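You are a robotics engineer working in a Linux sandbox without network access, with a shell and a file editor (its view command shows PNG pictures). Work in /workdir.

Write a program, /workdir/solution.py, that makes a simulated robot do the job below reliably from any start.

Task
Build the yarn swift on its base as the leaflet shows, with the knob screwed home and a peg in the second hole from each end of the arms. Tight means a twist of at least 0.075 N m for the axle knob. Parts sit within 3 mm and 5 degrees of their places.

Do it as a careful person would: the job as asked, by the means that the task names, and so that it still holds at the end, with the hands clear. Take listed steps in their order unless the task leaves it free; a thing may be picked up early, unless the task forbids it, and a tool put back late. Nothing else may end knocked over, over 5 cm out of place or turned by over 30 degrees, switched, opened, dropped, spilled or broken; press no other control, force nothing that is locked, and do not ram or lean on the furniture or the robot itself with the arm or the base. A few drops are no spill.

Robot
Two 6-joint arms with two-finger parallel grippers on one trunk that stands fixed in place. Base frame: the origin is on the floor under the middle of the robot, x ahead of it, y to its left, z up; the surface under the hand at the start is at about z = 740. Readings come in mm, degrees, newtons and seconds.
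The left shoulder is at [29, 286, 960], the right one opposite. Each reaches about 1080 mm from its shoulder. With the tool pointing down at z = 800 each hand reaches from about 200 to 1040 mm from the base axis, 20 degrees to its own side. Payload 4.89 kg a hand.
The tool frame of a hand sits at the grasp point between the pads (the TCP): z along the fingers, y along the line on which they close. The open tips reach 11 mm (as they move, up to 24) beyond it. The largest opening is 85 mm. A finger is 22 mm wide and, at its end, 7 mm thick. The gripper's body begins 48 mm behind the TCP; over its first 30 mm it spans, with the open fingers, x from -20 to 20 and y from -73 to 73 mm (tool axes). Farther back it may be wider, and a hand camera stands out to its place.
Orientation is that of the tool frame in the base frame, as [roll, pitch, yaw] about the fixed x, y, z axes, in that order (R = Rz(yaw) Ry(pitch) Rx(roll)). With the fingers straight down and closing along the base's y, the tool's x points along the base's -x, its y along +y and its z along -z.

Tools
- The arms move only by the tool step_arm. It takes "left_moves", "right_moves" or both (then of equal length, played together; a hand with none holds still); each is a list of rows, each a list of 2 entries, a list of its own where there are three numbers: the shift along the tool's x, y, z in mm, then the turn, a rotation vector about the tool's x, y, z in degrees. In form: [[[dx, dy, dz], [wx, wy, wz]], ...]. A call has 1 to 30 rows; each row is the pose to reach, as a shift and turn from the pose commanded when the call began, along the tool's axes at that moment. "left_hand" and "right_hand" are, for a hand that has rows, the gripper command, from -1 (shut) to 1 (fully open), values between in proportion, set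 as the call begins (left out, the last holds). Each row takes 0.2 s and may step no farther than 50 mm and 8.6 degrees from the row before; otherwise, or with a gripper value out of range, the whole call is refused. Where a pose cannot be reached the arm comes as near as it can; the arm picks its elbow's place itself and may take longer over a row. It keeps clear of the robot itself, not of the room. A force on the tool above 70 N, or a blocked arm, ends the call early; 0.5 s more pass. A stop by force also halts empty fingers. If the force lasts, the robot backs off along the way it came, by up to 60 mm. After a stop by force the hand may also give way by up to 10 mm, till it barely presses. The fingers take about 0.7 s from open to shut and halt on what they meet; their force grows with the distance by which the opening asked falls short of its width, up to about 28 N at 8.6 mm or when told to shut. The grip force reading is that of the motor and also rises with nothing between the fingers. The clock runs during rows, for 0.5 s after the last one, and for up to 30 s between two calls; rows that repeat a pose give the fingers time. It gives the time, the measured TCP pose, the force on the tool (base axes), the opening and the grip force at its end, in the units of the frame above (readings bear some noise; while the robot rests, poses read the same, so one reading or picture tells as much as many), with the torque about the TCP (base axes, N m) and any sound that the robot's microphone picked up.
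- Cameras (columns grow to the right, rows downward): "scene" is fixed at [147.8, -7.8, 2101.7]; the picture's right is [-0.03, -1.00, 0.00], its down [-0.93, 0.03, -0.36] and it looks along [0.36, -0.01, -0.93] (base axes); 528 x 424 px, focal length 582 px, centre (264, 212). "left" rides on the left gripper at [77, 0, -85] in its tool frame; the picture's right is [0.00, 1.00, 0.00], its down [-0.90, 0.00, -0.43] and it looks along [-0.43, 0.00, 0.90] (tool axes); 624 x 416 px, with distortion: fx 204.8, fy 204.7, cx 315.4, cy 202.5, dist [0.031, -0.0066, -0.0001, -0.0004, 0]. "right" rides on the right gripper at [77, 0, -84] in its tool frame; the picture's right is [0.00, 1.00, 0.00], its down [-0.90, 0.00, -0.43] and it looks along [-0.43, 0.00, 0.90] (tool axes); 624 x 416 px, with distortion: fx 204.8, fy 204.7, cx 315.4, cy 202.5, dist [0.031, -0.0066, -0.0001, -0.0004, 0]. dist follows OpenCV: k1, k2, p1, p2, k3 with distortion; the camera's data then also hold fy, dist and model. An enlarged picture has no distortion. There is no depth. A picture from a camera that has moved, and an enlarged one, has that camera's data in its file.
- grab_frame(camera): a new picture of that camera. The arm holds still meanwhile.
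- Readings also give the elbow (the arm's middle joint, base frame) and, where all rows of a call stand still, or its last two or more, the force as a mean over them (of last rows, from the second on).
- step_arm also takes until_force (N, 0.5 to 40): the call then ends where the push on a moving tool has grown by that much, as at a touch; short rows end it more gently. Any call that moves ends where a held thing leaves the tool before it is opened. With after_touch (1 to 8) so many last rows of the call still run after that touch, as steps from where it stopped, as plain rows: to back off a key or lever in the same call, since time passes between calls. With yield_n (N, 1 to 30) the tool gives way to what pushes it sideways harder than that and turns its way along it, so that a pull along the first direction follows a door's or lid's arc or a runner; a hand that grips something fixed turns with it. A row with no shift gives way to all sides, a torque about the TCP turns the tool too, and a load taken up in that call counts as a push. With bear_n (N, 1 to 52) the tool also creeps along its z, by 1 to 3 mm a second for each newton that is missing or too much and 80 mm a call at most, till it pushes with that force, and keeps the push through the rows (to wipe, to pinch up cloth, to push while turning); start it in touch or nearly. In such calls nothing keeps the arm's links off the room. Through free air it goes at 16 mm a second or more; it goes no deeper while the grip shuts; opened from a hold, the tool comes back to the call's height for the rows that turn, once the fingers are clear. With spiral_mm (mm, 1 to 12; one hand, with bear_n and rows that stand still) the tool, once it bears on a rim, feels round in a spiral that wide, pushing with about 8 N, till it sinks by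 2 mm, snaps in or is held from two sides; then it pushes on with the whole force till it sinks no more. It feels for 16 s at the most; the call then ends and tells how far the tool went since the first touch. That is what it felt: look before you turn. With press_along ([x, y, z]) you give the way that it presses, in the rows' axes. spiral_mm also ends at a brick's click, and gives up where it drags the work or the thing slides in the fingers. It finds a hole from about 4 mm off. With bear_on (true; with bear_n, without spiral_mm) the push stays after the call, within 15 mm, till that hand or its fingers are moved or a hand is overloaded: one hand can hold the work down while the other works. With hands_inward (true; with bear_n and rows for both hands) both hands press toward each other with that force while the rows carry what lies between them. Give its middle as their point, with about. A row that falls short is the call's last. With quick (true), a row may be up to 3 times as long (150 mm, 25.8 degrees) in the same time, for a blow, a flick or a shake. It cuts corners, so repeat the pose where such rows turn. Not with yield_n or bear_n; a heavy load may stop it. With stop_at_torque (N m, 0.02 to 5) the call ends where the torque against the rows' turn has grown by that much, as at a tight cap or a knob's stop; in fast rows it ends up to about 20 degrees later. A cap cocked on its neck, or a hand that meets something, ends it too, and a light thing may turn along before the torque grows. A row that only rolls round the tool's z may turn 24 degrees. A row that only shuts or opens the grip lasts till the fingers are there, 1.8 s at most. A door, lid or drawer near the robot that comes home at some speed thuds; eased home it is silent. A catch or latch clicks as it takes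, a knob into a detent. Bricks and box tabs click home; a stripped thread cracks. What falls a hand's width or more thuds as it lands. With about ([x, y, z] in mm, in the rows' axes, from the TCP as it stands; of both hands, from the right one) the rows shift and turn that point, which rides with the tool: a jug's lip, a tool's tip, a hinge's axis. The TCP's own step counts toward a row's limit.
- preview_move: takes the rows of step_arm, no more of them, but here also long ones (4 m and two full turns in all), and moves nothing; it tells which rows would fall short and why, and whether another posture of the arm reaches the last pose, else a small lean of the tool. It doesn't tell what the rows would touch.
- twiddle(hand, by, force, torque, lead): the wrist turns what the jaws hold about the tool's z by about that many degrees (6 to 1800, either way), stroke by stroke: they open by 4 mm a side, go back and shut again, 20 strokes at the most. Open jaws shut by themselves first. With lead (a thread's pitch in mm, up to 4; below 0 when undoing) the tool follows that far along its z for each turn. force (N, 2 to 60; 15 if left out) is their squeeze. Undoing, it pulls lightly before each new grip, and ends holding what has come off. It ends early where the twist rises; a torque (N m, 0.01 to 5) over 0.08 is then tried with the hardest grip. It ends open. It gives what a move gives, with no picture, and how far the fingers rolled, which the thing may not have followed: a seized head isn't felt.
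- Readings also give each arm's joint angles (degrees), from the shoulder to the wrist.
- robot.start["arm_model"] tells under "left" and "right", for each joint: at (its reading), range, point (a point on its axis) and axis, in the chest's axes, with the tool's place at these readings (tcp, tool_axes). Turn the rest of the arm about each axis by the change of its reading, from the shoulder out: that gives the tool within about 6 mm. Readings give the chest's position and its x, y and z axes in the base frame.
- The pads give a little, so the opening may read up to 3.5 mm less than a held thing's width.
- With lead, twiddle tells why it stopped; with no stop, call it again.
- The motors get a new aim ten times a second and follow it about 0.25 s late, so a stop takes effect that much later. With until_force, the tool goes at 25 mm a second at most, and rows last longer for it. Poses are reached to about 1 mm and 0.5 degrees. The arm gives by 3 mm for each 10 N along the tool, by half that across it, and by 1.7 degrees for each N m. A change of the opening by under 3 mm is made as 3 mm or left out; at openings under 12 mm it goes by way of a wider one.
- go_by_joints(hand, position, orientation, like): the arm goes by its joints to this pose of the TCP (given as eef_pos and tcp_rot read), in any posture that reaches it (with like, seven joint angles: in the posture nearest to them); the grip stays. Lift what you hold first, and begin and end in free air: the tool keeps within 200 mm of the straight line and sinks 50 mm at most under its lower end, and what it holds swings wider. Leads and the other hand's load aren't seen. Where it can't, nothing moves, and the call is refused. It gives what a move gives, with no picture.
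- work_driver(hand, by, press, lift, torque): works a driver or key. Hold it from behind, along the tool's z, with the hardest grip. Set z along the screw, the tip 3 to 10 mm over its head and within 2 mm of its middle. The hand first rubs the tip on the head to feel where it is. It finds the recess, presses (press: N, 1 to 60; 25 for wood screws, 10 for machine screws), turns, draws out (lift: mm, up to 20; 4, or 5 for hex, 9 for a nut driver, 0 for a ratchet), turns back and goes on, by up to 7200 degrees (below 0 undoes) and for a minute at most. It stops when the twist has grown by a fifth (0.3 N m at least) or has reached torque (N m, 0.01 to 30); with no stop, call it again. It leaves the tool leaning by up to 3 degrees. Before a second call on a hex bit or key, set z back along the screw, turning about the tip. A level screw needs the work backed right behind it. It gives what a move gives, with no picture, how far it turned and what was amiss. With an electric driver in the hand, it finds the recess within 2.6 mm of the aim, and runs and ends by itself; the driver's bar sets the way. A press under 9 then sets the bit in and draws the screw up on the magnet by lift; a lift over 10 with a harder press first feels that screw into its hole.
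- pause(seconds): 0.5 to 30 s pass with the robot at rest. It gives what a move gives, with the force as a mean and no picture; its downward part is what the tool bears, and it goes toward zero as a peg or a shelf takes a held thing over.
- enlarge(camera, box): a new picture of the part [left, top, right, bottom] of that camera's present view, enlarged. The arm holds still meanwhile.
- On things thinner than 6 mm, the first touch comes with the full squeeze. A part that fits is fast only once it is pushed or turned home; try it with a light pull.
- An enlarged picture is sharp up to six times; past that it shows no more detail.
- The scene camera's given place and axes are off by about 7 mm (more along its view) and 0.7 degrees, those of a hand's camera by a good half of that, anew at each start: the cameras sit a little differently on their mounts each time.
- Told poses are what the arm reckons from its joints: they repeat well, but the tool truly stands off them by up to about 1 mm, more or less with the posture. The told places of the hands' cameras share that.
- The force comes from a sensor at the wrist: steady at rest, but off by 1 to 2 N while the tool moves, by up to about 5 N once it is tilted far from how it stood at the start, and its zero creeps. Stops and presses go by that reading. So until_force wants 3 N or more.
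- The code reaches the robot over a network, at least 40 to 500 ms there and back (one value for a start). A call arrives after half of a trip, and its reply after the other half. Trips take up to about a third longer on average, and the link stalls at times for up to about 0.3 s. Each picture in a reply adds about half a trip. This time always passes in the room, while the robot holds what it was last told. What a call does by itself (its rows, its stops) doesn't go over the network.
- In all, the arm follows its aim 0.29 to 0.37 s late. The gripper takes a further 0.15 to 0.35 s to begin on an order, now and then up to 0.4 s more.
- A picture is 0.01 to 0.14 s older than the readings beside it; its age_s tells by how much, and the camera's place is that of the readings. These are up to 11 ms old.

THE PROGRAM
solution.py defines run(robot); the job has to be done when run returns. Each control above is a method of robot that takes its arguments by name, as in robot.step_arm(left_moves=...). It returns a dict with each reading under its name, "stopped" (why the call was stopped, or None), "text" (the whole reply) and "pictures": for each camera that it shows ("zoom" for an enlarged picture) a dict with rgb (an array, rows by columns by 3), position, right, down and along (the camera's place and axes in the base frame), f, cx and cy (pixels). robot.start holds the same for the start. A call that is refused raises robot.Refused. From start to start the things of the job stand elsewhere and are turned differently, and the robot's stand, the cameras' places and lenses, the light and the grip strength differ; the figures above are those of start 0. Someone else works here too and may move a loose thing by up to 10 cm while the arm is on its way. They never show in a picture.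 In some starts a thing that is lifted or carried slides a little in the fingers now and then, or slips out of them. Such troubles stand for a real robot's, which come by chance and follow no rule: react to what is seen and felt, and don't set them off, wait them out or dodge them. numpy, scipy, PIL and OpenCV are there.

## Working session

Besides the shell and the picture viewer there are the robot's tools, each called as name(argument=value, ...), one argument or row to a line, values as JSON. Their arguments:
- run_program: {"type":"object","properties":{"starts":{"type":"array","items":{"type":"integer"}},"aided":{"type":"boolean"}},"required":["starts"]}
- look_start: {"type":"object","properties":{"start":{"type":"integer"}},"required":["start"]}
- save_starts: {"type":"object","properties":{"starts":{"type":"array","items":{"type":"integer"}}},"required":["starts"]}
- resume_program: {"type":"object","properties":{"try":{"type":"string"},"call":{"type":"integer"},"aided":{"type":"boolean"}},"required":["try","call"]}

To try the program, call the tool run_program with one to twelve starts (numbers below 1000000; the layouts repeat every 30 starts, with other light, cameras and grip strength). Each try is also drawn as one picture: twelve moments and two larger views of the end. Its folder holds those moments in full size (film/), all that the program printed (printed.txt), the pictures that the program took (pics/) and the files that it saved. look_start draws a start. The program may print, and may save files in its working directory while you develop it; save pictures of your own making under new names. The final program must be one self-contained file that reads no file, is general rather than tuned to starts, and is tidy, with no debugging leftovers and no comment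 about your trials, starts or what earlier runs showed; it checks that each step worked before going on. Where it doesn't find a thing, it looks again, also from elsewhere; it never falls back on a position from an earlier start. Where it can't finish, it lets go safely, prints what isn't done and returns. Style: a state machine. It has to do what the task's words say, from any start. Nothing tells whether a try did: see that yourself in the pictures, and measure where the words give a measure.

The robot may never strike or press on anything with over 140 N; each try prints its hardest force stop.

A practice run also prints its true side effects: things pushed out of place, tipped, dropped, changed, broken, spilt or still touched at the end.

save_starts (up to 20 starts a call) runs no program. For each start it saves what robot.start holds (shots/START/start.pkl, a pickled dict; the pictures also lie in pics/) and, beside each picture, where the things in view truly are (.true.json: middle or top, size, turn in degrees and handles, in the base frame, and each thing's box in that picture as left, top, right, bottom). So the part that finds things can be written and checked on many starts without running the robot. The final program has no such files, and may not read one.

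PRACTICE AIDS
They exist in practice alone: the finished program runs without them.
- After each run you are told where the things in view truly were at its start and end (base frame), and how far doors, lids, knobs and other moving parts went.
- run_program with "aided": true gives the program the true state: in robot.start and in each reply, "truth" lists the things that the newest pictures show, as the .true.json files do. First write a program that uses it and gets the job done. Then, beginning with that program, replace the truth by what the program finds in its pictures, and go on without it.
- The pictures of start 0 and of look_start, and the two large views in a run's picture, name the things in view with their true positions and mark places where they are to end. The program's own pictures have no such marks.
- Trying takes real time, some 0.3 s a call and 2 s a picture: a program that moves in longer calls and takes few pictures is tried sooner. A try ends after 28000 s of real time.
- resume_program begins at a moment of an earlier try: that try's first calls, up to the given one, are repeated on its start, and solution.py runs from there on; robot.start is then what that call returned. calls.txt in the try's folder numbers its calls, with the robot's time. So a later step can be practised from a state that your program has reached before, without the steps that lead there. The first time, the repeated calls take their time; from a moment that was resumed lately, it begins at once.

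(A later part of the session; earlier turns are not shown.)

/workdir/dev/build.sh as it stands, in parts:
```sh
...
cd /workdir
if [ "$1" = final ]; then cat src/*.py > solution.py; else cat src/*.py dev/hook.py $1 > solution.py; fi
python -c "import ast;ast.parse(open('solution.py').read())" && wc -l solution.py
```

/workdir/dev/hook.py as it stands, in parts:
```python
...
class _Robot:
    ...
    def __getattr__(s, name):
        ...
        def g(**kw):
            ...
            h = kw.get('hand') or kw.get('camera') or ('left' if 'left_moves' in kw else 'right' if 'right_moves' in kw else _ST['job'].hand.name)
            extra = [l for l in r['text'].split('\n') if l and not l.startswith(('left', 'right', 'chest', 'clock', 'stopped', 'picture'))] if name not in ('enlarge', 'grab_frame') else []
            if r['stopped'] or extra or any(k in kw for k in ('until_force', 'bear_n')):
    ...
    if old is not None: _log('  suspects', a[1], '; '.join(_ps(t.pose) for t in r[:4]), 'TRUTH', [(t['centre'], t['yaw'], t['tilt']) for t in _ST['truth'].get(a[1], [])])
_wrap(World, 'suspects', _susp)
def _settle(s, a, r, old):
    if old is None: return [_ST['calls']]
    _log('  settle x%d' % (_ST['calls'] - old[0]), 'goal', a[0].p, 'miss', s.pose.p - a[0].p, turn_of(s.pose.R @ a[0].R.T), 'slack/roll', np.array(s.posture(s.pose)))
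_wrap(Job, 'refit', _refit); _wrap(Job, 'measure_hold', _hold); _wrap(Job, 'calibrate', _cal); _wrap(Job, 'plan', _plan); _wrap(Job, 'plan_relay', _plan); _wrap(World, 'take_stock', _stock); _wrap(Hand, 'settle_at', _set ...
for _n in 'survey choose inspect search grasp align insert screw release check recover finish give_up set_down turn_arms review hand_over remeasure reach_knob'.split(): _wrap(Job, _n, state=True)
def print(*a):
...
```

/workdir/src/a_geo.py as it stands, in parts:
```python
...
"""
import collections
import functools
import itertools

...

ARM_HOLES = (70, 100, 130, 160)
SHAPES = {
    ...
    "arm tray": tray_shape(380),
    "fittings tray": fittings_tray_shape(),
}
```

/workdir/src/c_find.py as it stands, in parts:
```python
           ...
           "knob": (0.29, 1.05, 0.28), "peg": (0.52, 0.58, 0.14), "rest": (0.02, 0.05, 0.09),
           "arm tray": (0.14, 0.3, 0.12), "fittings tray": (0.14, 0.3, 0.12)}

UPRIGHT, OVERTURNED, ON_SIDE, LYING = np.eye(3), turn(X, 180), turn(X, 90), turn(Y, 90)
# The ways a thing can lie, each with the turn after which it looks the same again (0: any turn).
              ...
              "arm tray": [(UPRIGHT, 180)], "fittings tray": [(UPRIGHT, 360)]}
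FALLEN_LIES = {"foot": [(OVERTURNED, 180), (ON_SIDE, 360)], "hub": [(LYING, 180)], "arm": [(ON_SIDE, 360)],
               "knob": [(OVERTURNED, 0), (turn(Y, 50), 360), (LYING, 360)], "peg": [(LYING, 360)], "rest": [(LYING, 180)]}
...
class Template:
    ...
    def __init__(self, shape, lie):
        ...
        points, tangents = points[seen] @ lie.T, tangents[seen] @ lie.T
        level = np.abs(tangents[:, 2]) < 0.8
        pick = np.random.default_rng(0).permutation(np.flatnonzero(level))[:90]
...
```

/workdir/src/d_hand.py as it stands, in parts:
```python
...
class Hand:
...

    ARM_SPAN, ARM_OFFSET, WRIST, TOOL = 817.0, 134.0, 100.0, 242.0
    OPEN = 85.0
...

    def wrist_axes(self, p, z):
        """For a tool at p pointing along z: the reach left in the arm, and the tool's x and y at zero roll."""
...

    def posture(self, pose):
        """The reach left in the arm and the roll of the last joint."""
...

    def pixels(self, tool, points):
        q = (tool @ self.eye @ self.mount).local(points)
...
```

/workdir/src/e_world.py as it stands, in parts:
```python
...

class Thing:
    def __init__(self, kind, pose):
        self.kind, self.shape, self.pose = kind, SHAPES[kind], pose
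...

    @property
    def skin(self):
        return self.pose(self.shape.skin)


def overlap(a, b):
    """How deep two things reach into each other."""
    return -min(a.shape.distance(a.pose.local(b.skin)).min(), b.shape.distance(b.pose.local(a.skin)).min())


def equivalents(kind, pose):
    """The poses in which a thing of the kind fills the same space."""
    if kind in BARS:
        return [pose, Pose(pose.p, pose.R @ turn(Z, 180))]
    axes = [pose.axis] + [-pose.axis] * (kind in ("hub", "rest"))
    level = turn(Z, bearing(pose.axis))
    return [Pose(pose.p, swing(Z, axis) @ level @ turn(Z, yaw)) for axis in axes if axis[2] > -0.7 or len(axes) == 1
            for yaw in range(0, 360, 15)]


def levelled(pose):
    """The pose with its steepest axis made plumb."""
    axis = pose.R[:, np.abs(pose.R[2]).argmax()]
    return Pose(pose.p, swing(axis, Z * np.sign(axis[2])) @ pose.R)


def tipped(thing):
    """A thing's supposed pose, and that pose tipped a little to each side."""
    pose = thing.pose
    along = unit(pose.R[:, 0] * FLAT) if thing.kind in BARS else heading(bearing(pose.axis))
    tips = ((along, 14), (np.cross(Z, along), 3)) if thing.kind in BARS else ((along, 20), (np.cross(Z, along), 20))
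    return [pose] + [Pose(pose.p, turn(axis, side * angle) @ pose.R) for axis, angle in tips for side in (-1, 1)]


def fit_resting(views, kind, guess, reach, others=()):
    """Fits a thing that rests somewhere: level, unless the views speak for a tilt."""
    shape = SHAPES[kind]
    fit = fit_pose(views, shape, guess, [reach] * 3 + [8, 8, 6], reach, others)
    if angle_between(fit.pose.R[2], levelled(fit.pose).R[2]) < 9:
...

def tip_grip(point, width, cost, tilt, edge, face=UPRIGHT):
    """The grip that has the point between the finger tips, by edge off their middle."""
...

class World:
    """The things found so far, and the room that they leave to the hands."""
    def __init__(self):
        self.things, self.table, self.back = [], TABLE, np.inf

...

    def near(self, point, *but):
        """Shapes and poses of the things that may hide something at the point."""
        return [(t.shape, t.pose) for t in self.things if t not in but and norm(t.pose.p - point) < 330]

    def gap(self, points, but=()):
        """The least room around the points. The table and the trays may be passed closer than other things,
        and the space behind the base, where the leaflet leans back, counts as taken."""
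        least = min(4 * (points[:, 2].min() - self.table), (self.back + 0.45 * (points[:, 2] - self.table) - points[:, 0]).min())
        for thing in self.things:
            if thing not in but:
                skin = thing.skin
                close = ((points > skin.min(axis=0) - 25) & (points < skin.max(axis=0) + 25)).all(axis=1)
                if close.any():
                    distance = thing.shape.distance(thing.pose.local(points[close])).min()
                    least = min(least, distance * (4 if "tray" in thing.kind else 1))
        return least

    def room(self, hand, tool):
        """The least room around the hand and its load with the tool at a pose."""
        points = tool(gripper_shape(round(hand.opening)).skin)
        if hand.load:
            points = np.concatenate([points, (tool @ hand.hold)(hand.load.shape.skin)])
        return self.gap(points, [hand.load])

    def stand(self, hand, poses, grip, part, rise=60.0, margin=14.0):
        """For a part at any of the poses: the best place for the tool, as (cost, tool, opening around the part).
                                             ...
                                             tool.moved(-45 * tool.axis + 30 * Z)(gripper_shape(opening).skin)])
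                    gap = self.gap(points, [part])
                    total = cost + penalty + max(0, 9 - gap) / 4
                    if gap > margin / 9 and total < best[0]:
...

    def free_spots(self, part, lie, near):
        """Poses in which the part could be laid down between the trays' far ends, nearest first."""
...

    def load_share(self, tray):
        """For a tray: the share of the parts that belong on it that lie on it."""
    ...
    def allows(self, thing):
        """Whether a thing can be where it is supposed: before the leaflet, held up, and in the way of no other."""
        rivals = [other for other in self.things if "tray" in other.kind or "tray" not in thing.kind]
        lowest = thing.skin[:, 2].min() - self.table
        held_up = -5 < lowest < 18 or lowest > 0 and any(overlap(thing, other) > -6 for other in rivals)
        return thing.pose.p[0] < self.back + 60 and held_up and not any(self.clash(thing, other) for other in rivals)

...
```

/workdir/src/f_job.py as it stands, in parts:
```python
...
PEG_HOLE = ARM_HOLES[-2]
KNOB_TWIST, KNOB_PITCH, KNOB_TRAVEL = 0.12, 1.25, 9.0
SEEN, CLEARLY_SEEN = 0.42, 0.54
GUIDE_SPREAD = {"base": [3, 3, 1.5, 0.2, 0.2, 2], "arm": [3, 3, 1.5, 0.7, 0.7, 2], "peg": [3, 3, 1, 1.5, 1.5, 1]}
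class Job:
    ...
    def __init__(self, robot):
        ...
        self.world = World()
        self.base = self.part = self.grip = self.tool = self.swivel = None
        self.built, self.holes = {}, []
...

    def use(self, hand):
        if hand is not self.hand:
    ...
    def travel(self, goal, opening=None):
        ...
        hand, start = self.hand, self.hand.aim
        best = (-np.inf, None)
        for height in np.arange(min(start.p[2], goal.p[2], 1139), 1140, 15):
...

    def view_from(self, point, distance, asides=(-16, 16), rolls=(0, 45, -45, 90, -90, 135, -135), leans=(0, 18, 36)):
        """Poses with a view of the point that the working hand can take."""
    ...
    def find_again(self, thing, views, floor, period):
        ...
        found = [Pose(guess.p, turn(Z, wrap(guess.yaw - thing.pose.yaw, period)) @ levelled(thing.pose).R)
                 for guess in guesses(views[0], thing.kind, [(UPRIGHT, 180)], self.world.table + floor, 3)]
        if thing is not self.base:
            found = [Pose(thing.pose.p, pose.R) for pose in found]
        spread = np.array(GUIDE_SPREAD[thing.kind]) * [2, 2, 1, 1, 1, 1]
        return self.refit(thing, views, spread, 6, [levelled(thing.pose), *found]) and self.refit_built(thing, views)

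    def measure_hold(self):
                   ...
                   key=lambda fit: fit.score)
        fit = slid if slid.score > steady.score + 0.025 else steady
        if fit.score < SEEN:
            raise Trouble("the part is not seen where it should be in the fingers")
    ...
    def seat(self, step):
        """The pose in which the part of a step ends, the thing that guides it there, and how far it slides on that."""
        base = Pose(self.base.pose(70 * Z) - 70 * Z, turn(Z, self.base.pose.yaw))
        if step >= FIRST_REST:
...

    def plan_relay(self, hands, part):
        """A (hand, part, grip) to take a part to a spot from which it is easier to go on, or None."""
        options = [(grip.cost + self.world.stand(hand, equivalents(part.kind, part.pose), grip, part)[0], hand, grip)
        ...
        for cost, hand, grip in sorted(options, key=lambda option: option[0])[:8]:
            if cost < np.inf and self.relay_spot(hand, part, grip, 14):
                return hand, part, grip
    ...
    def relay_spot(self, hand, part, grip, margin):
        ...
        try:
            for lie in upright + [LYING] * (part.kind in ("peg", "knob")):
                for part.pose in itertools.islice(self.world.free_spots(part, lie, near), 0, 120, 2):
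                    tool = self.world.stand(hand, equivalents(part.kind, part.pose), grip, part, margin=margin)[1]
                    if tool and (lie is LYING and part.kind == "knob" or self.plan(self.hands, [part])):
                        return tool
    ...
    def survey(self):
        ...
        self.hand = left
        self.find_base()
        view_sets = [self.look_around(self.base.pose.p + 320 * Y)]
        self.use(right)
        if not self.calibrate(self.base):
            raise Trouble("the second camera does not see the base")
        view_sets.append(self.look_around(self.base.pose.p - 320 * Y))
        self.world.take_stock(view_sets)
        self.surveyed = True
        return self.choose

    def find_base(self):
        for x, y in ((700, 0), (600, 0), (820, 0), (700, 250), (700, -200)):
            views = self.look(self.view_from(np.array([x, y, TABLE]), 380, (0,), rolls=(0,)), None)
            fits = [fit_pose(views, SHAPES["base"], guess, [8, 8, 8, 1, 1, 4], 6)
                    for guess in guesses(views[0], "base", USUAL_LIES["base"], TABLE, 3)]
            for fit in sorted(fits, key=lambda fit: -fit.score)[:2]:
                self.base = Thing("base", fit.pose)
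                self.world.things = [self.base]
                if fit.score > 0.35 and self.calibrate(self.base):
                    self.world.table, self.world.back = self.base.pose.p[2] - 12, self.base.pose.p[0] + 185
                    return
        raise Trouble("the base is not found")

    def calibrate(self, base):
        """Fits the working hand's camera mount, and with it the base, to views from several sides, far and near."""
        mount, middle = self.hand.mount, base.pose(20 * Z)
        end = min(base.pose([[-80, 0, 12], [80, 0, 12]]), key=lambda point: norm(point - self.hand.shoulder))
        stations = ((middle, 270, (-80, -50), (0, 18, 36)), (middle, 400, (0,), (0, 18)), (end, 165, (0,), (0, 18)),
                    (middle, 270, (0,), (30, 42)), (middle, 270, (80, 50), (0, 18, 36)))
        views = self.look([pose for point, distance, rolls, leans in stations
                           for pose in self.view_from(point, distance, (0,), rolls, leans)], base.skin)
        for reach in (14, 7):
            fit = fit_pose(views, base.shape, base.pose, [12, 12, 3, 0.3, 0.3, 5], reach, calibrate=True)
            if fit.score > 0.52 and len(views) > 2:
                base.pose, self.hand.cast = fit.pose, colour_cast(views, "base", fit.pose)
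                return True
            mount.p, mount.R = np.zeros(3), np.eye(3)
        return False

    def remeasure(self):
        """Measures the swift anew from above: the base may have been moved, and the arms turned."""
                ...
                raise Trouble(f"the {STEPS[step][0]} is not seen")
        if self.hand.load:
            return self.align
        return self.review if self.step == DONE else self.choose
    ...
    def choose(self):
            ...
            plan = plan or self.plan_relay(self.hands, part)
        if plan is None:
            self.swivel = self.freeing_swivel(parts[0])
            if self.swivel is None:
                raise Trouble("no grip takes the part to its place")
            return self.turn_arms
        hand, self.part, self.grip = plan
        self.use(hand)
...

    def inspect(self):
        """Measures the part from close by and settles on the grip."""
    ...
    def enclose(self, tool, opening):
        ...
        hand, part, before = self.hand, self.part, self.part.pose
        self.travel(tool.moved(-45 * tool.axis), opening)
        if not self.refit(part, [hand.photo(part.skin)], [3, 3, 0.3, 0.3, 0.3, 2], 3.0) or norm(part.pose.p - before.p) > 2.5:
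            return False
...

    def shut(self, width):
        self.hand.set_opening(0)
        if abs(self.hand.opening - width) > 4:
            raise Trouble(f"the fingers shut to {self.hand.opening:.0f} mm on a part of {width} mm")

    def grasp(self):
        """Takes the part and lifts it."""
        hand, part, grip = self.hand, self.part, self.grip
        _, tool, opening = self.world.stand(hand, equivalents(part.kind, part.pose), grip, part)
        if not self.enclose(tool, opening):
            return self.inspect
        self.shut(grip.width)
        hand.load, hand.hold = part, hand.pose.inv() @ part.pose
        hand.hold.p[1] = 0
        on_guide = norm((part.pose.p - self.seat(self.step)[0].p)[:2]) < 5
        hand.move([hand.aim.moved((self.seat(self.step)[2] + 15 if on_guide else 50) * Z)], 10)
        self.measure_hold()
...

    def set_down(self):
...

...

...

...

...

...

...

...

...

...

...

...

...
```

```bash
cd /workdir; cp -r src /tmp/src_020; cat > /tmp/e.py <<'E'
exec(open('dev/sub.py').read())
# ---- shapes
sub('a_geo','''ARM_HOLES = (70''','''def leaflet_shape():
    """The sheet leans back; only its lower edge and corners are looked for."""
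    shape = Shape().box([0, -210, -3], [300, 210, 0])
    shape.line([0, -210, 0], [0, 210, 0], Z, Z)
    for s in (-1, 1):
        shape.line([0, 210 * s, 0], [30, 210 * s, 0], Z, Z, pitch=2)
    return shape


ARM_HOLES = (70''')
sub('a_geo','''    "fittings tray": fittings_tray_shape(),
''','''    "fittings tray": fittings_tray_shape(),
    "leaflet": leaflet_shape(),
''')
sub('c_find','''"fittings tray": (0.14, 0.3, 0.12)}''','''"fittings tray": (0.14, 0.3, 0.12), "leaflet": (0.06, 0.08, 0.12)}''')
sub('c_find','''UPRIGHT, OVERTURNED, ON_SIDE, LYING = np.eye(3), turn(X, 180), turn(X, 90), turn(Y, 90)''',
 '''UPRIGHT, OVERTURNED, ON_SIDE, LYING, LEANING = np.eye(3), turn(X, 180), turn(X, 90), turn(Y, 90), turn(Y, -60)''')
sub('c_find','''FALLEN_LIES = {"foot": [(OVERTURNED, 180), (ON_SIDE, 360)], "hub": [(LYING, 180)], "arm": [(ON_SIDE, 360)],''',
 '''ROLLED = [(turn(X, angle), 360) for angle in (45, 90, 135)]
FALLEN_LIES = {"foot": [(OVERTURNED, 180), *ROLLED], "hub": [(LYING, 180)], "arm": ROLLED,''')
# ---- hand
between('d_hand','    def wrist_axes(self, p, z):','    def posture(self, pose):','''    def wrist_joints(self, p, z):
        """For a tool at p pointing along z: the three joints of the wrist, from the hand to the forearm."""
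        last = p - self.TOOL * z
        span = last - self.shoulder
        pan = bearing(span) + self.side * np.degrees(np.arcsin(self.ARM_OFFSET / max(norm(span[:2]), self.ARM_OFFSET)))
        across = heading(pan + 90)
        middle = last - self.WRIST * unit(np.cross(z, across))
        return last, middle, middle + self.side * self.ARM_OFFSET * across

    def wrist(self, tool):
        """Points along the middle of the wrist's links."""
        last, middle, first = self.wrist_joints(tool.p, tool.axis)
        return np.concatenate([np.linspace(last, middle, 4), np.linspace(middle, first, 7)])

    def wrist_axes(self, p, z):
        """For a tool at p pointing along z: the reach left in the arm, and the tool's x and y at zero roll."""
        last, middle, first = self.wrist_joints(p, z)
        x = unit(middle - last)
        return self.ARM_SPAN - norm(first - self.shoulder), x, np.cross(z, x)

''')
sub('d_hand','''    ARM_SPAN, ARM_OFFSET, WRIST, TOOL = 817.0, 134.0, 100.0, 242.0''','''    ARM_SPAN, ARM_OFFSET, WRIST, TOOL, GIRTH = 817.0, 134.0, 100.0, 242.0, 62.0''')
# ---- world
sub('e_world','''class Thing:
    def __init__''','''@functools.lru_cache(64)
def placed_skin(shape, pose):
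    skin = pose(shape.skin)
    return skin, skin.min(axis=0), skin.max(axis=0)


class Thing:
    def __init__''')
sub('e_world','''        return self.pose(self.shape.skin)
''','''        return placed_skin(self.shape, self.pose)[0]
''')
between('e_world','def tipped(thing):','def fit_resting(','''def tipped(thing):
    """A thing's supposed pose, that pose tipped a little to each side, and for a fallen peg end for end."""
    pose = thing.pose
    along = unit(pose.R[:, 0] * FLAT) if thing.kind in BARS else heading(bearing(pose.axis))
    tips = ((along, 14), (np.cross(Z, along), 3)) if thing.kind in BARS else ((along, 20), (np.cross(Z, along), 20))
    poses = [pose] + [Pose(pose.p, turn(axis, side * angle) @ pose.R) for axis, angle in tips for side in (-1, 1)]
    if thing.kind == "peg" and pose.axis[2] < 0.9:
        poses += [pose @ Pose(z * Z, R) for z in (-15, 0, 15) for R in (UPRIGHT, OVERTURNED)]
    return poses


''')
between('e_world','def tip_grip(','class World:','''def tip_grip(point, width, cost, tilt, edge, face=UPRIGHT, depth=0.0):
    """The grip that has the point between the finger tips, by edge off their middle and by depth behind their end."""
    R = tool_down(0, tilt)
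    return Grip(Pose(R=face.T) @ Pose(np.array(point) - R @ [edge, 0, finger_reach(width) - depth], R), width, cost)


def bar_grips(width, height, depth, offset):
    """On any face, beside the middle, so that the axle passes the palm; best with the bore on the camera's side."""
    return [tip_grip([side * x, 0, high / 2 - depth + abs(tilt) / 12], wide,
                     (x - offset) / 20 + (side < 0) * 0.6 + abs(tilt) / 25, tilt, -6 * np.sign(tilt), face)
            for face, wide, high in ((UPRIGHT, width, height), (OVERTURNED, width, height), (ON_SIDE, height, width))
            for side in (1, -1) for x in (offset, offset + 15, offset + 35) for tilt in (0, -20, 20)]


def round_grips(width, z, tilts, lying):
    """At the height z from above; a part that lies on its side, slantwise or straight down at the heights in lying."""
    return ([tip_grip([0, 0, z + abs(tilt) / 12], width, cost, tilt, -6 * np.sign(tilt)) for tilt, cost in tilts]
            + [tip_grip([0, 0, lying[0]], width, 3, tilt, 4 * np.sign(tilt)) for tilt in (-45, 45, -135, 135)]
            + [tip_grip([0, 0, z], width, 5, tilt, 0, depth=4.5) for tilt in (-90, 90) for z in lying])


GRIPS = {
    "foot": bar_grips(45, 24, 18, 42),
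    "arm": bar_grips(32, 20, 16, 40),
    "hub": round_grips(48, -4.5, [(0, 0), (-25, 0.8)], [-6]),
    "knob": round_grips(32, -4, [(0, 0)], [-3]),
    "peg": round_grips(14, 30, [(0, 0), (-20, 0.6), (-35, 1.0), (-48, 1.4)], [30, 0, -25]),
    "rest": round_grips(38, -4, [(30, 0), (-30, 0.3), (42, 0.6), (-42, 0.9)], [-4]),
}


''')
sub('e_world','self.things, self.table, self.back = [], TABLE, np.inf','self.things, self.table = [], TABLE')
between('e_world','    def near(self, point','    def stand(self, hand','''    def near(self, point, *but):
        """Shapes and poses of the things that may hide something at the point."""
        return [(t.shape, t.pose) for t in self.things if t not in but and (norm(t.pose.p - point) < 330 or t.kind == "leaflet")]

    def gap(self, points, but=(), girth=0.0):
        """The least room around balls at the points. The table and the trays may be passed closer than other things."""
        least = 4 * (points[:, 2].min() - girth - self.table)
        for thing in self.things:
            if thing not in but:
                _, low, high = placed_skin(thing.shape, thing.pose)
                close = ((points > low - girth - 30) & (points < high + girth + 30)).all(axis=1)
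                if close.any():
                    distance = thing.shape.distance(thing.pose.local(points[close])).min() - girth
                    least = min(least, distance * 4 if "tray" in thing.kind else distance - 6 * (thing.kind == "leaflet"))
        return least

    def room(self, hand, tool):
        """The least room around the hand, its wrist and its load with the tool at a pose."""
        points = tool(gripper_shape(round(hand.opening)).skin)
        if hand.load:
            points = np.concatenate([points, (tool @ hand.hold)(hand.load.shape.skin)])
        return min(self.gap(points, [hand.load]), self.gap(hand.wrist(tool), [hand.load], hand.GIRTH))

''')
sub('e_world','''                    gap = self.gap(points, [part])
''','''                    gap = min(self.gap(points, [part]), self.gap(hand.wrist(tool), [part], hand.GIRTH))
''')
sub('e_world','''    def free_spots(self''','''    def fingertips(self, hand, thing, point, yaws=range(0, 360, 30), tilts=(0, -30, 30, -45)):
        """The best place for the tool with its shut finger tips on a point of the thing, as (cost, tool)."""
        poses = [Pose(point, turn(Z, yaw)) for yaw in yaws]
        return min((self.stand(hand, poses, tip_grip([0, 0, 0], 0, 0, tilt, -11 * np.sign(tilt)), thing, 30)[:2] for tilt in tilts),
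                   key=lambda option: option[0])

    def drag(self, hands, part):
        """A (hand, tool, shift) by which finger tips on top of a part take it toward free room, or None."""
        skin = part.skin
        top = part.pose.p * FLAT + skin[np.linalg.norm((skin - part.pose.p)[:, :2], axis=1) < 28, 2].max() * Z
        rooms = {angle: [min(self.gap(skin + 5 * Z + far * heading(angle), [part]), 20) for far in (12, 30, 60)]
                 for angle in range(0, 360, 30)}
        for angle in sorted(rooms, key=lambda angle: heading(angle) @ unit(part.pose.p * FLAT) - sum(rooms[angle]))[:4]:
            shift = 32 * heading(angle)
            for hand in sorted(hands, key=lambda hand: norm(top - hand.shoulder)):
                tool = self.fingertips(hand, part, top - shift / 8)[1]
                if tool and self.gap(tool.moved(shift)(gripper_shape(0).skin), [part]) > 2 and hand.reaches(tool.moved(shift), 5):
                    return hand, tool, shift
        return None

    def free_spots(self''')
sub('e_world','''"""Whether a thing can be where it is supposed: before the leaflet, held up, and in the way of no other."""
        rivals = [other for other in self.things if "tray" in other.kind or "tray" not in thing.kind]''',
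'''"""Whether a thing can be where it is supposed: held up, and in the way of no other."""
        rivals = [other for other in self.things if "tray" in other.kind or "tray" not in thing.kind]''')
sub('e_world','return thing.pose.p[0] < self.back + 60 and held_up and','return held_up and')
E
python /tmp/e.py; cat dev/sub.py; python - <<'E'
exec(open('/workdir/dev/vis.py').read())
print(len(SHAPES['leaflet'].skin), {k:len(v) for k,v in GRIPS.items()})
import os; os.chdir('/workdir')
for run,idx in (('020_start31',[0,60,61]),('020_start38',[0,60,61]),('020_start43',[0,139,140]),('020_start39',[0]),('020_start46',[0,67,68]),('019_start8',[75,76])):
    V,_=load(run+'/../'+run,only=idx)
    for i in idx:
        v=V[i]; t=time.time()
        G=[g for g in guesses(v,'leaflet',[(LEANING,360)],737,3)]
        F=[fit_pose([v],SHAPES['leaflet'],g,[12,12,1,0.5,0.5,4],8) for g in G]
        print(run,i,'%.1f'%(time.time()-t),[(np.round(f.pose.p).tolist(),round(f.pose.yaw),round(f.score,2),f.points) for f in F])
E
```

```text
def sub(path, old, new):
    path='/workdir/src/'+path+'.py' if '/' not in path else path
    s=open(path).read(); assert s.count(old)==1,(path,old,s.count(old)); open(path,'w').write(s.replace(old,new))
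def between(path, a, b, new):
    path='/workdir/src/'+path+'.py' if '/' not in path else path
    s=open(path).read(); assert s.count(a)==1,(a,s.count(a)); i=s.index(a); j=s.index(b,i+1) if b else len(s); open(path,'w').write(s[:i]+new+s[j:])
10370 {'foot': 54, 'arm': 54, 'hub': 8, 'knob': 7, 'peg': 14, 'rest': 10}
020_start31 0 1.4 []
020_start31 60 1.3 []
020_start31 61 1.3 []
020_start38 0 1.3 []
020_start38 60 1.3 []
020_start38 61 1.3 []
020_start43 0 1.3 []
020_start43 139 1.3 []
020_start43 140 1.3 []
020_start39 0 1.3 []
020_start46 0 1.2 []
020_start46 67 1.2 []
020_start46 68 1.2 []
019_start8 75 1.3 []
019_start8 76 1.3 []/workdir/src/c_find.py:116: RuntimeWarning: invalid value encountered in divide
  return total / len(points)
```

```bash
cd /workdir; sed -i 's/Shape().box(\[0, -210, -3\], \[300, 210, 0\])/Shape().box([0, -210, -6], [300, 210, 0])/' src/a_geo.py; cat > /tmp/l.py <<'E'
exec(open('/workdir/dev/vis.py').read())
t=Template(SHAPES['leaflet'],LEANING); print(t.height,t.depth,len(t.face),t.radius)
ims=[]
for run,idx in (('020_start31',[0,60,61]),('020_start38',[0,60,61]),('020_start43',[0,139,140]),('020_start39',[0]),('020_start46',[0,67,68]),('019_start8',[75,76])):
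    V,_=load(run+'/../'+run,only=idx)
    for i in idx:
        v=V[i]; t=time.time()
        G=[g for g in guesses(v,'leaflet',[(LEANING,360)],740,3)]
        F=[fit_pose([v],SHAPES['leaflet'],g,[12,12,0.3,0.2,0.2,4],8) for g in G]
        print(run,i,[(np.round(f.pose.p[:2]).tolist(),round(f.pose.yaw),round(f.score,2),f.points,round(colour_match([v],'leaflet',f.pose,()),2)) for f in F])
E
python /tmp/l.py
```

```text
0.0 3.000000000000001 0 207.5
020_start31 0 []
020_start31 60 []
020_start31 61 []
020_start38 0 []
020_start38 60 []
020_start38 61 []
020_start43 0 []
020_start43 139 []
020_start43 140 []
020_start39 0 []
020_start46 0 []
020_start46 67 []
020_start46 68 []
019_start8 75 []
019_start8 76 []/workdir/src/c_find.py:116: RuntimeWarning: invalid value encountered in divide
  return total / len(points)
```

```bash
cd /workdir; sed -i 's/level = np.abs(tangents\[:, 2\]) < 0.8/level = np.abs(tangents[:, 2]) < 0.9/' src/c_find.py; python /tmp/l.py
```

```text
0.0 3.000000000000001 24 210.5
020_start31 0 [([883.0, -105.0], -2, 0.81, 79, 0.64), ([432.0, -90.0], 157, 0.84, 87, 0.62), ([438.0, -74.0], 157, 0.84, 87, 0.61)]
020_start31 60 [([1077.0, -83.0], -160, 0.0, 0, 0.0), ([1119.0, -195.0], -160, 0.0, 0, 0.0), ([1134.0, -233.0], -160, 0.0, 0, 0.0)]
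020_start31 61 [([986.0, 149.0], -160, 0.0, 0, 0.0), ([1066.0, -64.0], -159, 0.0, 0, 0.0), ([981.0, 166.0], -160, 0.0, 0, 0.0)]
020_start38 0 [([883.0, 121.0], -4, 0.72, 114, 0.52), ([436.0, -79.0], 157, 0.84, 87, 0.61), ([535.0, 154.0], 157, 0.82, 86, 0.53)]
020_start38 60 [([1044.0, 173.0], -152, 0.0, 0, 0.0), ([1082.0, 106.0], -152, 0.0, 0, 0.0), ([1099.0, 71.0], -152, 0.0, 0, 0.0)]
020_start38 61 [([1091.0, 94.0], -152, 0.0, 0, 0.0), ([1051.0, 169.0], -152, 0.0, 0, 0.0), ([1079.0, 117.0], -152, 0.0, 0, 0.0)]
020_start43 0 [([440.0, -67.0], 157, 0.83, 87, 0.61), ([428.0, -97.0], 157, 0.84, 87, 0.63), ([585.0, 270.0], 156, 0.82, 87, 0.61)]
020_start43 139 [([1280.0, 129.0], -161, 0.0, 0, 0.0), ([1035.0, 86.0], -20, 0.75, 114, 0.85), ([1275.0, 149.0], -163, 0.0, 0, 0.0)]
020_start43 140 [([1162.0, -205.0], 65, 0.7, 111, 0.94), ([1179.0, -201.0], 65, 0.7, 107, 0.94), ([1295.0, 86.0], -161, 0.0, 0, 0.0)]
020_start39 0 [([1058.0, -201.0], -115, 0.48, 35, 0.6), ([867.0, 6.0], -18, 0.72, 114, 0.71), ([1072.0, -35.0], -102, 0.55, 45, 0.78)]
020_start46 0 [([955.0, -38.0], 4, 0.82, 63, 0.69), ([952.0, 16.0], 4, 0.62, 74, 0.54), ([536.0, 151.0], 157, 0.82, 86, 0.53)]
020_start46 67 [([1160.0, 19.0], -159, 0.0, 0, 0.49), ([1143.0, 67.0], -159, 0.0, 0, 0.0), ([1215.0, -123.0], -159, 0.0, 0, 0.0)]
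020_start46 68 [([1115.0, 126.0], -159, 0.0, 0, 0.0), ([1213.0, -117.0], -159, 0.0, 0, 0.0), ([1135.0, 78.0], -159, 0.0, 0, 0.0)]
019_start8 75 [([1163.0, 163.0], 165, 0.0, 0, 0.0), ([1128.0, 33.0], 165, 0.0, 0, 0.0), ([1141.0, 75.0], 165, 0.0, 0, 0.0)]
019_start8 76 [([1121.0, 5.0], 165, 0.0, 0, 0.0), ([1103.0, -68.0], 165, 0.0, 0, 0.0), ([888.0, 125.0], -4, 0.82, 96, 0.59)]
```

```bash
cd /workdir; cat > /tmp/l.py <<'E'
exec(open('/workdir/dev/vis.py').read())
for run in sorted(glob.glob('runs/020_*')):
    run=run[5:]; V,_=load(run+'/../'+run,only=[0,8]); v=V[0]; v.mount=V[8].mount; v.cast=V[8].cast; b=[x for x in V[8].s['world'] if x[0]=='base'][0][1]
    G=[g for g in guesses(v,'leaflet',[(turn(Z,-35)@LEANING,70)],737,12) if norm(g.p-b-220*X)<130]
    F=[fit_pose([v],SHAPES['leaflet'],g,[12,12,0.3,0.2,0.2,4],8) for g in G]
    print(run,[(np.round(f.pose.p[:2]-b[:2]).tolist(),round(f.pose.yaw),round(f.score,2),f.points) for f in F])
E
python /tmp/l.py
```

```text
020_start31 [([232.0, -54.0], -2, 0.81, 79), ([231.0, -73.0], -2, 0.78, 72), ([233.0, -29.0], -2, 0.66, 91), ([235.0, 25.0], -2, 0.58, 111), ([229.0, -111.0], -2, 0.67, 75), ([238.0, 80.0], -2, 0.5, 114)]
020_start33 [([202.0, -107.0], 6, 0.81, 76), ([320.0, -69.0], 7, 0.76, 44), ([320.0, -47.0], 4, 0.63, 43), ([187.0, 48.0], 6, 0.46, 114), ([188.0, 28.0], 6, 0.49, 114), ([196.0, -52.0], 6, 0.58, 87)]
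020_start35 [([219.0, -14.0], -11, 0.7, 98), ([233.0, 54.0], -11, 0.52, 97), ([225.0, 18.0], -11, 0.54, 97), ([228.0, 31.0], -11, 0.52, 97), ([207.0, -74.0], -11, 0.75, 64), ([244.0, 111.0], -11, 0.44, 97)]
020_start38 [([233.0, 74.0], -4, 0.78, 114), ([231.0, 49.0], -4, 0.6, 114), ([227.0, -15.0], -4, 0.53, 114)]
020_start39 [([219.0, -42.0], -18, 0.73, 114), ([210.0, -71.0], -18, 0.69, 97), ([241.0, 26.0], -18, 0.57, 114), ([231.0, -4.0], -18, 0.57, 114), ([192.0, -127.0], -18, 0.71, 85)]
020_start42 [([175.0, -58.0], -4, 0.81, 75), ([182.0, 51.0], -4, 0.63, 100), ([180.0, 22.0], -4, 0.55, 91), ([177.0, -23.0], -4, 0.66, 74), ([315.0, -56.0], -2, 0.72, 23), ([318.0, 39.0], -2, 0.73, 23), ([317.0, -6.0], -2, 0.72, 23), ([185.0, 97.0], -4, 0.43, 114)]
020_start43 [([245.0, -18.0], -20, 0.59, 45), ([222.0, -94.0], -22, 0.36, 13)]
020_start44 [([224.0, -60.0], -1, 0.81, 24), ([224.0, -20.0], -1, 0.81, 24), ([225.0, 12.0], -1, 0.81, 25), ([225.0, 27.0], -1, 0.81, 25), ([223.0, -85.0], -1, 0.68, 23), ([224.0, -120.0], 0, 0.81, 13), ([227.0, 85.0], -1, 0.52, 43), ([308.0, 32.0], 28, 0.0, 0), ([215.0, 55.0], 6, 0.33, 30), ([293.0, 12.0], 31, 0.3, 11)]
020_start46 [([204.0, -37.0], 4, 0.82, 64), ([201.0, 17.0], 4, 0.62, 75), ([208.0, -87.0], 4, 0.82, 43), ([209.0, -107.0], 4, 0.82, 43), ([210.0, -124.0], 4, 0.82, 42), ([196.0, 90.0], 4, 0.42, 97)]
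020_start47 [([211.0, -71.0], 8, 0.83, 50), ([203.0, -14.0], 8, 0.68, 44), ([219.0, -125.0], 8, 0.54, 40), ([193.0, 59.0], 8, 0.48, 67), ([190.0, 77.0], 8, 0.52, 70), ([187.0, 95.0], 8, 0.47, 75)]
020_start48 [([206.0, -104.0], 5, 0.82, 80), ([200.0, -36.0], 5, 0.6, 98), ([199.0, -21.0], 5, 0.59, 101)]
020_start49 [([212.0, -104.0], 0, 0.83, 71), ([212.0, -77.0], 0, 0.63, 77), ([213.0, 33.0], 0, 0.49, 99), ([212.0, -29.0], 0, 0.56, 86), ([333.0, -57.0], 1, 0.77, 51), ([333.0, -39.0], 1, 0.73, 54)]
```

```bash
cd /workdir; cat > /tmp/e.py <<'E'
exec(open('dev/sub.py').read())
sub('e_world','''    def load_share(self, tray):''','''    def find_leaflet(self, views, behind):
        """Takes in the leaflet, which faces the robot from near that point, so that the hands keep off it."""
        fits = [fit_pose(views, SHAPES["leaflet"], guess, [12, 12, 0.3, 0.2, 0.2, 4], 8) for view in views
                for guess in guesses(view, "leaflet", [(turn(Z, -35) @ LEANING, 70)], self.table - 3, 12)
                if norm(guess.p - behind) < 150]
        fit = max(fits, key=lambda fit: fit.score ** 2 * fit.points, default=None)
        if fit and fit.score > 0.5:
            self.things.append(Thing("leaflet", fit.pose))

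    def load_share(self, tray):''')
J='f_job'
sub(J,'self.base = self.part = self.grip = self.tool = self.swivel = None','self.helper = self.base = self.part = self.grip = self.tool = self.swivel = self.pull = None')
between(J,'    def use(self, hand):','        best = (-np.inf, None)','''    @property
    def other_hand(self):
        return self.hands[self.hand is self.hands[0]]

    def use(self, hand):
        if hand is not self.hand:
            self.travel(self.hand.home)
            self.hand = hand

    def dismiss_helper(self):
        helper, self.helper = self.helper, None
        if helper:
            helper.aim = helper.pose
            helper.let_go()
            self.travel(helper.home, hand=helper)

    def nearest_hand(self, point):
        return min(self.hands, key=lambda hand: norm(point - hand.shoulder))

    def travel(self, goal, opening=None, hand=None):
        """Takes a hand, usually the working one, to the goal, as high over the things on the way as is needed."""
        hand = hand or self.hand
        start = hand.aim
''')
sub(J,'''    def view_from(self, point''','''    def touch(self, hand, tool):
        """Sets the shut finger tips down on what lies under them with the tool at about that pose."""
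        self.travel(tool.moved(25 * Z), 0, hand)
        hand.set_opening(0)
        if not hand.follow([tool.moved(-12 * Z)], 1.5, until_force=4):
            raise Trouble("the finger tips feel nothing")

    def view_from(self, point''')
sub(J,'''        fit = slid if slid.score > steady.score + 0.025 else steady
''','''        doubt = 0.025 + 0.004 * norm(slid.pose(believed.local(pads.p)) - pads.p)
        fit = slid if slid.score > steady.score + doubt else steady
''')
sub(J,'''                 for guess in guesses(views[0], thing.kind, [(UPRIGHT, 180)], self.world.table + floor, 3)]
        if thing is not self.base:
            found = [Pose(thing.pose.p, pose.R) for pose in found]
        spread = np.array(GUIDE_SPREAD[thing.kind]) * [2, 2, 1, 1, 1, 1]
        return self.refit(thing, views, spread, 6, [levelled(thing.pose), *found]) and self.refit_built(thing, views)''',
'''                 for guess in guesses(views[0], thing.kind, [(UPRIGHT, 180)], self.world.table + floor, 3)]
        if thing is not self.base:
            found = [Pose(thing.pose.p, pose.R) for pose in found]
        found += [self.about_axle(angle) @ levelled(thing.pose) for angle in (0, -6, 6, -12, 12, -18, 18)]
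        spread = np.array(GUIDE_SPREAD[thing.kind]) * [2, 2, 1, 1, 1, 1]
        return self.refit(thing, views, spread, 6, found) and self.refit_built(thing, views)''')
sub(J,'base = Pose(self.base.pose(70 * Z) - 70 * Z, turn(Z, self.base.pose.yaw))','base = Pose(self.base.pose(70 * Z) * FLAT + (self.world.table + 12) * Z, turn(Z, self.base.pose.yaw))')
sub(J,'''    def plan_relay(self, hands, part):
        """A (hand, part, grip) to take a part to a spot from which it is easier to go on, or None."""''','''    def wrong_face(self, part, tool):
        """Whether a bar is held by another face than the one that ends on top; tool is in the bar's frame."""
        return part.kind in BARS and tool.axis[2] * (-1 if self.step == UPPER_ARM else 1) > -0.5

    def plan_relay(self, hands, part):
        """A (hand, part, grip) to take a part to the other hand, or to a spot from which it is easier to go on, or None."""''')
sub(J,'if cost < np.inf and self.relay_spot(hand, part, grip, 14):','if cost < np.inf and (self.wrong_face(part, grip.tool) or self.relay_spot(hand, part, grip, 14)):')
sub(J,'''            for lie in upright + [LYING] * (part.kind in ("peg", "knob")):
                for part.pose in itertools.islice(self.world.free_spots(part, lie, near), 0, 120, 2):
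                    tool = self.world.stand(hand, equivalents(part.kind, part.pose), grip, part, margin=margin)[1]
                    if tool and (lie is LYING and part.kind == "knob" or self.plan(self.hands, [part])):''',
'''            for lie in upright + [LYING] * (part.kind not in BARS):
                for part.pose in itertools.islice(self.world.free_spots(part, lie, near), 0, 120, 2):
                    tool = self.world.stand(hand, equivalents(part.kind, part.pose), grip, part, margin=margin)[1]
                    if tool and (lie is LYING and part.kind != "peg" or self.plan(self.hands, [part])):''')
between(J,'        self.find_base()\n','    def remeasure(self):','''        self.find_base()
        behind = self.base.pose.p + 220 * X
        self.world.find_leaflet(self.look_around(behind - 70 * X, behind + [[-90, -330, 0], [90, 330, 0]]), behind)
        view_sets = [self.look_around(self.base.pose.p + 320 * Y)]
        self.use(right)
        if not self.calibrate(self.base):
            raise Trouble("the second camera does not see the base")
        view_sets.append(self.look_around(self.base.pose.p - 320 * Y))
        self.world.take_stock(view_sets)
        self.surveyed = True
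        return self.choose

    def find_base(self):
        for x, y in ((700, 0), (600, 0), (820, 0), (700, 250), (700, -200)):
            views = self.look(self.view_from(np.array([x, y, TABLE]), 380, (0,), rolls=(0,)), None)
            fits = [fit_pose(views, SHAPES["base"], guess, [8, 8, 8, 1, 1, 4], 6)
                    for guess in guesses(views[0], "base", USUAL_LIES["base"], TABLE, 3)]
            for fit in sorted(fits, key=lambda fit: -fit.score)[:2]:
                self.base = Thing("base", fit.pose)
                self.world.things = [self.base]
                if fit.score > 0.35 and self.calibrate(self.base):
                    return
        raise Trouble("the base is not found")

    def calibrate(self, base):
        """Fits the working hand's camera mount, and with it the base, to views from several sides, far and near.
        The height of the base, which views tell badly, is felt."""
        hand, middle = self.hand, base.pose(20 * Z)
        end = min((-80 * X + 12 * Z, 80 * X + 12 * Z), key=lambda point: norm(base.pose(point) - hand.shoulder))
        stations = ((middle, 270, (-80, -50), (0, 18, 36)), (middle, 400, (0,), (0, 18)), (middle, 270, (80, 50), (0, 18, 36)),
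                    (middle, 270, (0,), (30, 42)), (base.pose(end), 165, (0,), (0, 18)))
        views = self.look([pose for point, distance, rolls, leans in stations
                           for pose in self.view_from(point, distance, (0,), rolls, leans)], base.skin)
        for reach in (14, 7):
            hand.mount.p, hand.mount.R = np.zeros(3), np.eye(3)
            fit = fit_pose(views, base.shape, base.pose, [12, 12, 3, 0.3, 0.3, 5], reach, calibrate=True)
            if fit.score > 0.52 and len(views) > 2:
                break
        else:
            return False
        base.pose = fit.pose
        self.touch(hand, hand.rolled(base.pose(end) + finger_reach(0) * Z, -Z, 0))
        self.world.table = hand.pose.p[2] - finger_reach(0) - 24
        hand.move([hand.aim.moved(30 * Z)], 10)
        felt = Pose(base.pose.p * FLAT + (self.world.table + 12) * Z, base.pose.R)
        base.pose = fit_pose(views, base.shape, felt, [12, 12, 0.01, 0.3, 0.3, 5], 7, calibrate=True).pose
        hand.cast = colour_cast(views, "base", base.pose)
        return True

''')
between(J,'''        if plan is None:
            self.swivel = self.freeing_swivel''','        hand, self.part, self.grip = plan','''        if plan is None:
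            return self.free_part(parts)
''')
sub(J,'''    def inspect(self):''','''    def free_part(self, parts):
        """The state that makes room round one of the parts: by turning the arms off it, else by dragging it out."""
        swivels = (25, -25, 45, -45) if self.rotor else ()
        for self.part, self.swivel in itertools.product(parts, swivels):
            with self.arms_turned():
                if self.plan(self.hands, [self.part]) or self.plan_relay(self.hands, self.part):
                    return self.turn_arms
        for self.swivel, self.part in itertools.product((0, *swivels), parts):
            with self.arms_turned():
                self.pull = self.world.drag(self.hands, self.part)
            if self.pull:
                return self.turn_arms if self.swivel else self.drag
        raise Trouble("no hand gets at the part")

    def drag(self):
        """Drags a part that the fingers cannot get round, and looks where it has come to lie."""
        hand, tool, shift = self.pull
        self.use(hand)
        self.world.things.remove(self.part)
        self.touch(hand, tool)
        pressed = hand.aim.moved(-1.5 * Z)
        hand.follow([pressed], 1.5)
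        hand.follow([pressed.moved(shift)], 2, until_force=15)
        hand.move([hand.aim.moved(40 * Z)], 10)
        return self.search

    def inspect(self):''')
sub(J,'''        self.travel(tool.moved(-45 * tool.axis), opening)
''','''        self.travel(tool.moved(-45 * tool.axis), opening)
''')
between(J,'    def shut(self, width):','    def grasp(self):','')
sub(J,'''        self.shut(grip.width)
        hand.load, hand.hold = part, hand.pose.inv() @ part.pose
        hand.hold.p[1] = 0
''','''        hand.take(part, grip.width)
''')
sub(J,'''        return self.set_down if self.relay else self.align

''','''        if self.wrong_face(part, grip.tool):
            return self.hand_over
        return self.set_down if self.relay else self.align

    def hand_over(self):
        """Passes a bar to the other hand, which takes it by the next face round: a quarter turn toward its right side up."""
        giver, taker, part = self.hand, self.other_hand, self.part
        held, top = giver.hold.inv(), -1 if self.step == UPPER_ARM else 1
        place = self.base.pose.p - 90 * X + 190 * Z
        options = []
        for grip, end in itertools.product(GRIPS[part.kind], (UPRIGHT, turn(Z, 180))):
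            tool = Pose(R=end) @ grip.tool
            if abs(tool.axis[0]) < 0.1 and abs(tool.axis @ held.axis) < 0.3 and abs(tool.p[0] - held.p[0]) > 78:
                lie = swing((tool.axis + held.axis) * [0, 1, 1], -Z)
                for pose in (Pose(place, turn(Z, yaw) @ lie) for yaw in range(0, 360, 15)):
                    stances = ((giver, pose @ held), (taker, pose @ tool))
                    if all(hand.reaches(stance, 25) and stance.axis[1] * hand.side < -0.45 for hand, stance in stances):
                        strain = sum((hand.posture(stance)[1] / 160) ** 2 for hand, stance in stances)
                        options.append((9 * top * tool.axis[2] + grip.cost + strain, pose, Grip(tool, grip.width)))
        if not options:
            raise Trouble("the hands cannot meet")
        _, pose, grip = min(options, key=lambda option: option[0])
        self.travel(pose @ held)
        self.measure_hold()
        part.pose, self.helper = giver.pose @ giver.hold, taker
        tool = part.pose @ grip.tool
        self.travel(tool.moved(-70 * tool.axis), grip.width + 26, taker)
        if taker.follow([tool, tool], 6, until_force=8):
            raise Trouble("the other hand does not get round the part")
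        taker.take(part, grip.width)
        self.hand, self.helper, self.grip = taker, giver, grip
        self.dismiss_helper()
        self.measure_hold()
        return self.hand_over if self.wrong_face(part, grip.tool) else self.align

''')
between(J,'''        self.let_go()
        return self.choose

    def let_go(self):''','    # ------------------------------------------------------------ states: setting a part in','''        hand.let_go()
        return self.choose

''')
between(J,'    def screw(self):','    def seated(self','''    def hold_down(self):
        """The other hand presses on an end of the cross, leaning away from the knob, so that the swift stays as it stands."""
        helper = self.other_hand
        ends = [(bar, bar.pose([x, 0, 12])) for bar in (self.base, self.built[FOOT]) for x in (-108, 108)]
        for bar, end in sorted(ends, key=lambda option: norm(option[1] - helper.home.p) - norm(option[1] - self.hand.home.p))[:2]:
            tool = self.world.fingertips(helper, bar, end, [bearing(bar.pose.p - end) + yaw for yaw in (0, -15, 15)], [-35])[1]
            if tool:
                self.helper = helper
                self.touch(helper, tool)
                helper.follow([helper.aim] * 5, bear_n=HOLD_DOWN, bear_on=True, press_along=(-Z @ helper.aim.R).tolist())
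                return

    def screw(self):
        """Turns the knob until it is tight. One that has not gone home before is first backed off."""
        hand = self.hand
        self.hold_down()
        hand.load, self.part.pose = None, self.seat(KNOB)[0]
        for by in [-360] * (self.rounds[KNOB, "check"] > 0) + [1080] * 5:
            reply = hand.read(self.robot.twiddle(hand=hand.name, by=by, force=15, torque=KNOB_TWIST, lead=KNOB_PITCH * np.sign(by)))
            hand.aim = hand.pose
            if by > 0 and "torque" in (reply["stopped"] or ""):
                self.dismiss_helper()
                return self.release
        raise Trouble("the knob does not get tight")

    def release(self):
        self.part.pose = self.seat(self.step)[0]
        self.hand.let_go()
        return self.check

''')
sub(J,'KNOB_TWIST, KNOB_PITCH, KNOB_TRAVEL = 0.12, 1.25, 9.0','KNOB_TWIST, KNOB_PITCH, KNOB_TRAVEL = 0.12, 1.25, 9.0\nHOLD_DOWN = 12.0')
between(J,'    def review(self):','    def recover(self):','''    def review(self):
        """Turns the arms as the leaflet shows them if they have drifted, goes over the small parts and leaves the swift."""
        self.swivel = wrap(self.base.pose.yaw + ARM_ANGLE - self.built[LOWER_ARM].pose.yaw, 180)
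        if abs(self.swivel) > 1.2 and self.rounds[DONE, "turn_arms"] < 3:
            return self.turn_arms
        views = self.look_around(self.base.pose.p)
        for step in range(KNOB, DONE):
            part = self.built[step]
            if not self.seated(step, part, views) and not self.seated(step, part, self.look_at(part)):
                self.part = self.built.pop(step)
                raise Trouble("the part is no longer in its place")
        self.travel(self.hand.home)
        print("The yarn swift is built.")
        return None

    def turn_arms(self):
        """Takes an arm between the knob and a peg and leads it round the axle by the swivel angle."""
        arc = [self.about_axle(angle) for angle in np.linspace(0, self.swivel, 3 + int(abs(self.swivel) / 3))]
        options = [(*self.world.stand(hand, [pose], grip, arm), hand, grip, arm)
                   for hand in self.hands for arm in self.rotor if arm.kind == "arm"
                   for pose in equivalents("arm", arm.pose) for grip in GRIPS["arm"]]
        options.sort(key=lambda option: option[0] - abs(option[4].tool.p[0]) / 30 + (option[3] is not self.hand))
        for _, tool, opening, hand, self.grip, self.part in options:
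            if tool and hand.reaches(arc[-1] @ tool.moved(45 * Z), 5):
                self.use(hand)
                if self.enclose(tool, opening):
                    hand.shut(self.grip.width)
                    hand.follow([shift @ hand.aim for shift in [*arc, arc[-1]]], 4, until_force=8)
                    hand.let_go()
                    self.swivel_model(self.swivel)
                return self.remeasure
        raise Trouble("no hand can turn the arms")

    def swivel_model(self, angle):
        for part in self.rotor:
            part.pose = self.about_axle(angle) @ part.pose

    @contextlib.contextmanager
    def arms_turned(self):
        """Supposes for a while that the arms have been turned by the swivel angle."""
        self.swivel_model(self.swivel)
        yield
        self.swivel_model(-self.swivel)

''')
sub(J,'''        hand.aim = hand.pose
        if hand.load and hand.opening > self.grip.width - 5:
''','''        hand.aim = hand.pose
        self.dismiss_helper()
        if hand.load and hand.opening > self.grip.width - 5:
''')
sub(J,'''            return self.align if self.rounds[self.step, "recover"] % 3 else self.set_down''',
'''            again = self.hand_over if self.wrong_face(part, hand.hold.inv()) else self.align
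            return again if self.rounds[self.step, "recover"] % 3 else self.set_down''')
sub(J,'''            self.let_go()
        hand.load = None''','''            hand.let_go()
        hand.load = None''')
sub(J,'''        if part:
            part.inspected = False
        return self.remeasure''','''        if part:
            part.inspected = False
        return self.remeasure''')
sub(J,'''        if self.hand.load:
            self.set_down()''','''        self.dismiss_helper()
        if self.hand.load:
            self.set_down()''')
sub('d_hand','''    def pixels(self, tool, points):''','''    def shut(self, width):
        self.set_opening(0)
        if abs(self.opening - width) > 4:
            raise Trouble(f"the fingers shut to {self.opening:.0f} mm on a part of {width} mm")

    def take(self, part, width):
        self.shut(width)
        self.load, self.hold = part, self.pose.inv() @ part.pose
        self.hold.p[1] = 0

    def let_go(self):
        """Opens the fingers, unless they are shut on nothing, and draws the hand back."""
        self.load = None
        if self.opening > 3:
            self.set_opening(min(max(self.opening + 16, 30), self.OPEN))
        self.move([self.aim.moved(-45 * self.aim.axis)], 15)

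    def pixels(self, tool, points):''')
sub('a_geo','import collections\n','import collections\nimport contextlib\n')
sub('dev/hook.py','review hand_over remeasure','review hand_over drag remeasure')
sub('dev/hook.py',"_wrap(World, 'suspects', _susp)","""_wrap(World, 'suspects', _susp)
def _leaf(s, a, r, old):
    if old is not None: _log('  leaflet', [_ps(t.pose) for t in s.of_kind('leaflet')])
_wrap(World, 'find_leaflet', _leaf)""")
sub('dev/hook.py',"if l and not l.startswith(('left', 'right', 'chest', 'clock', 'stopped', 'picture'))]","if l and not l.startswith(('left', 'right', 'chest', 'clock', 'stopped', 'picture', 'hardest'))]")
E
python /tmp/e.py && grep -n "self.let_go\|self.shut\|\.back\|freeing" src/*.py; dev/build.sh; cat dev/seq.py
```

```text
src/d_hand.py:128:        self.shut(width)
1830 solution.py
import re,sys
# compact state sequence of a run
for d in sys.argv[1:]:
    out=[];last=None
    for i,l in enumerate(open(d+'/log.txt'),1):
        m=re.search(r'== (.*) (\w+) (left|right) pic',l)
        if m:
            if m.group(1)!=last: out.append('\n %s@%d:'%(m.group(1),i)); last=m.group(1)
            out.append(m.group(2)[:3] if m.group(2) not in('insert','remeasure','release','recover','review') else {'insert':'INS','remeasure':'rem','release':'rel','recover':'REC','review':'rev'}[m.group(2)])
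        elif 'bear_n' in l: out.append('~')
        elif 'refit' in l and 'False' in l: out.append('!')
    print(d,' '.join(out).replace('cho ins gra ali INS','OK>').replace('rel che','.'))
```

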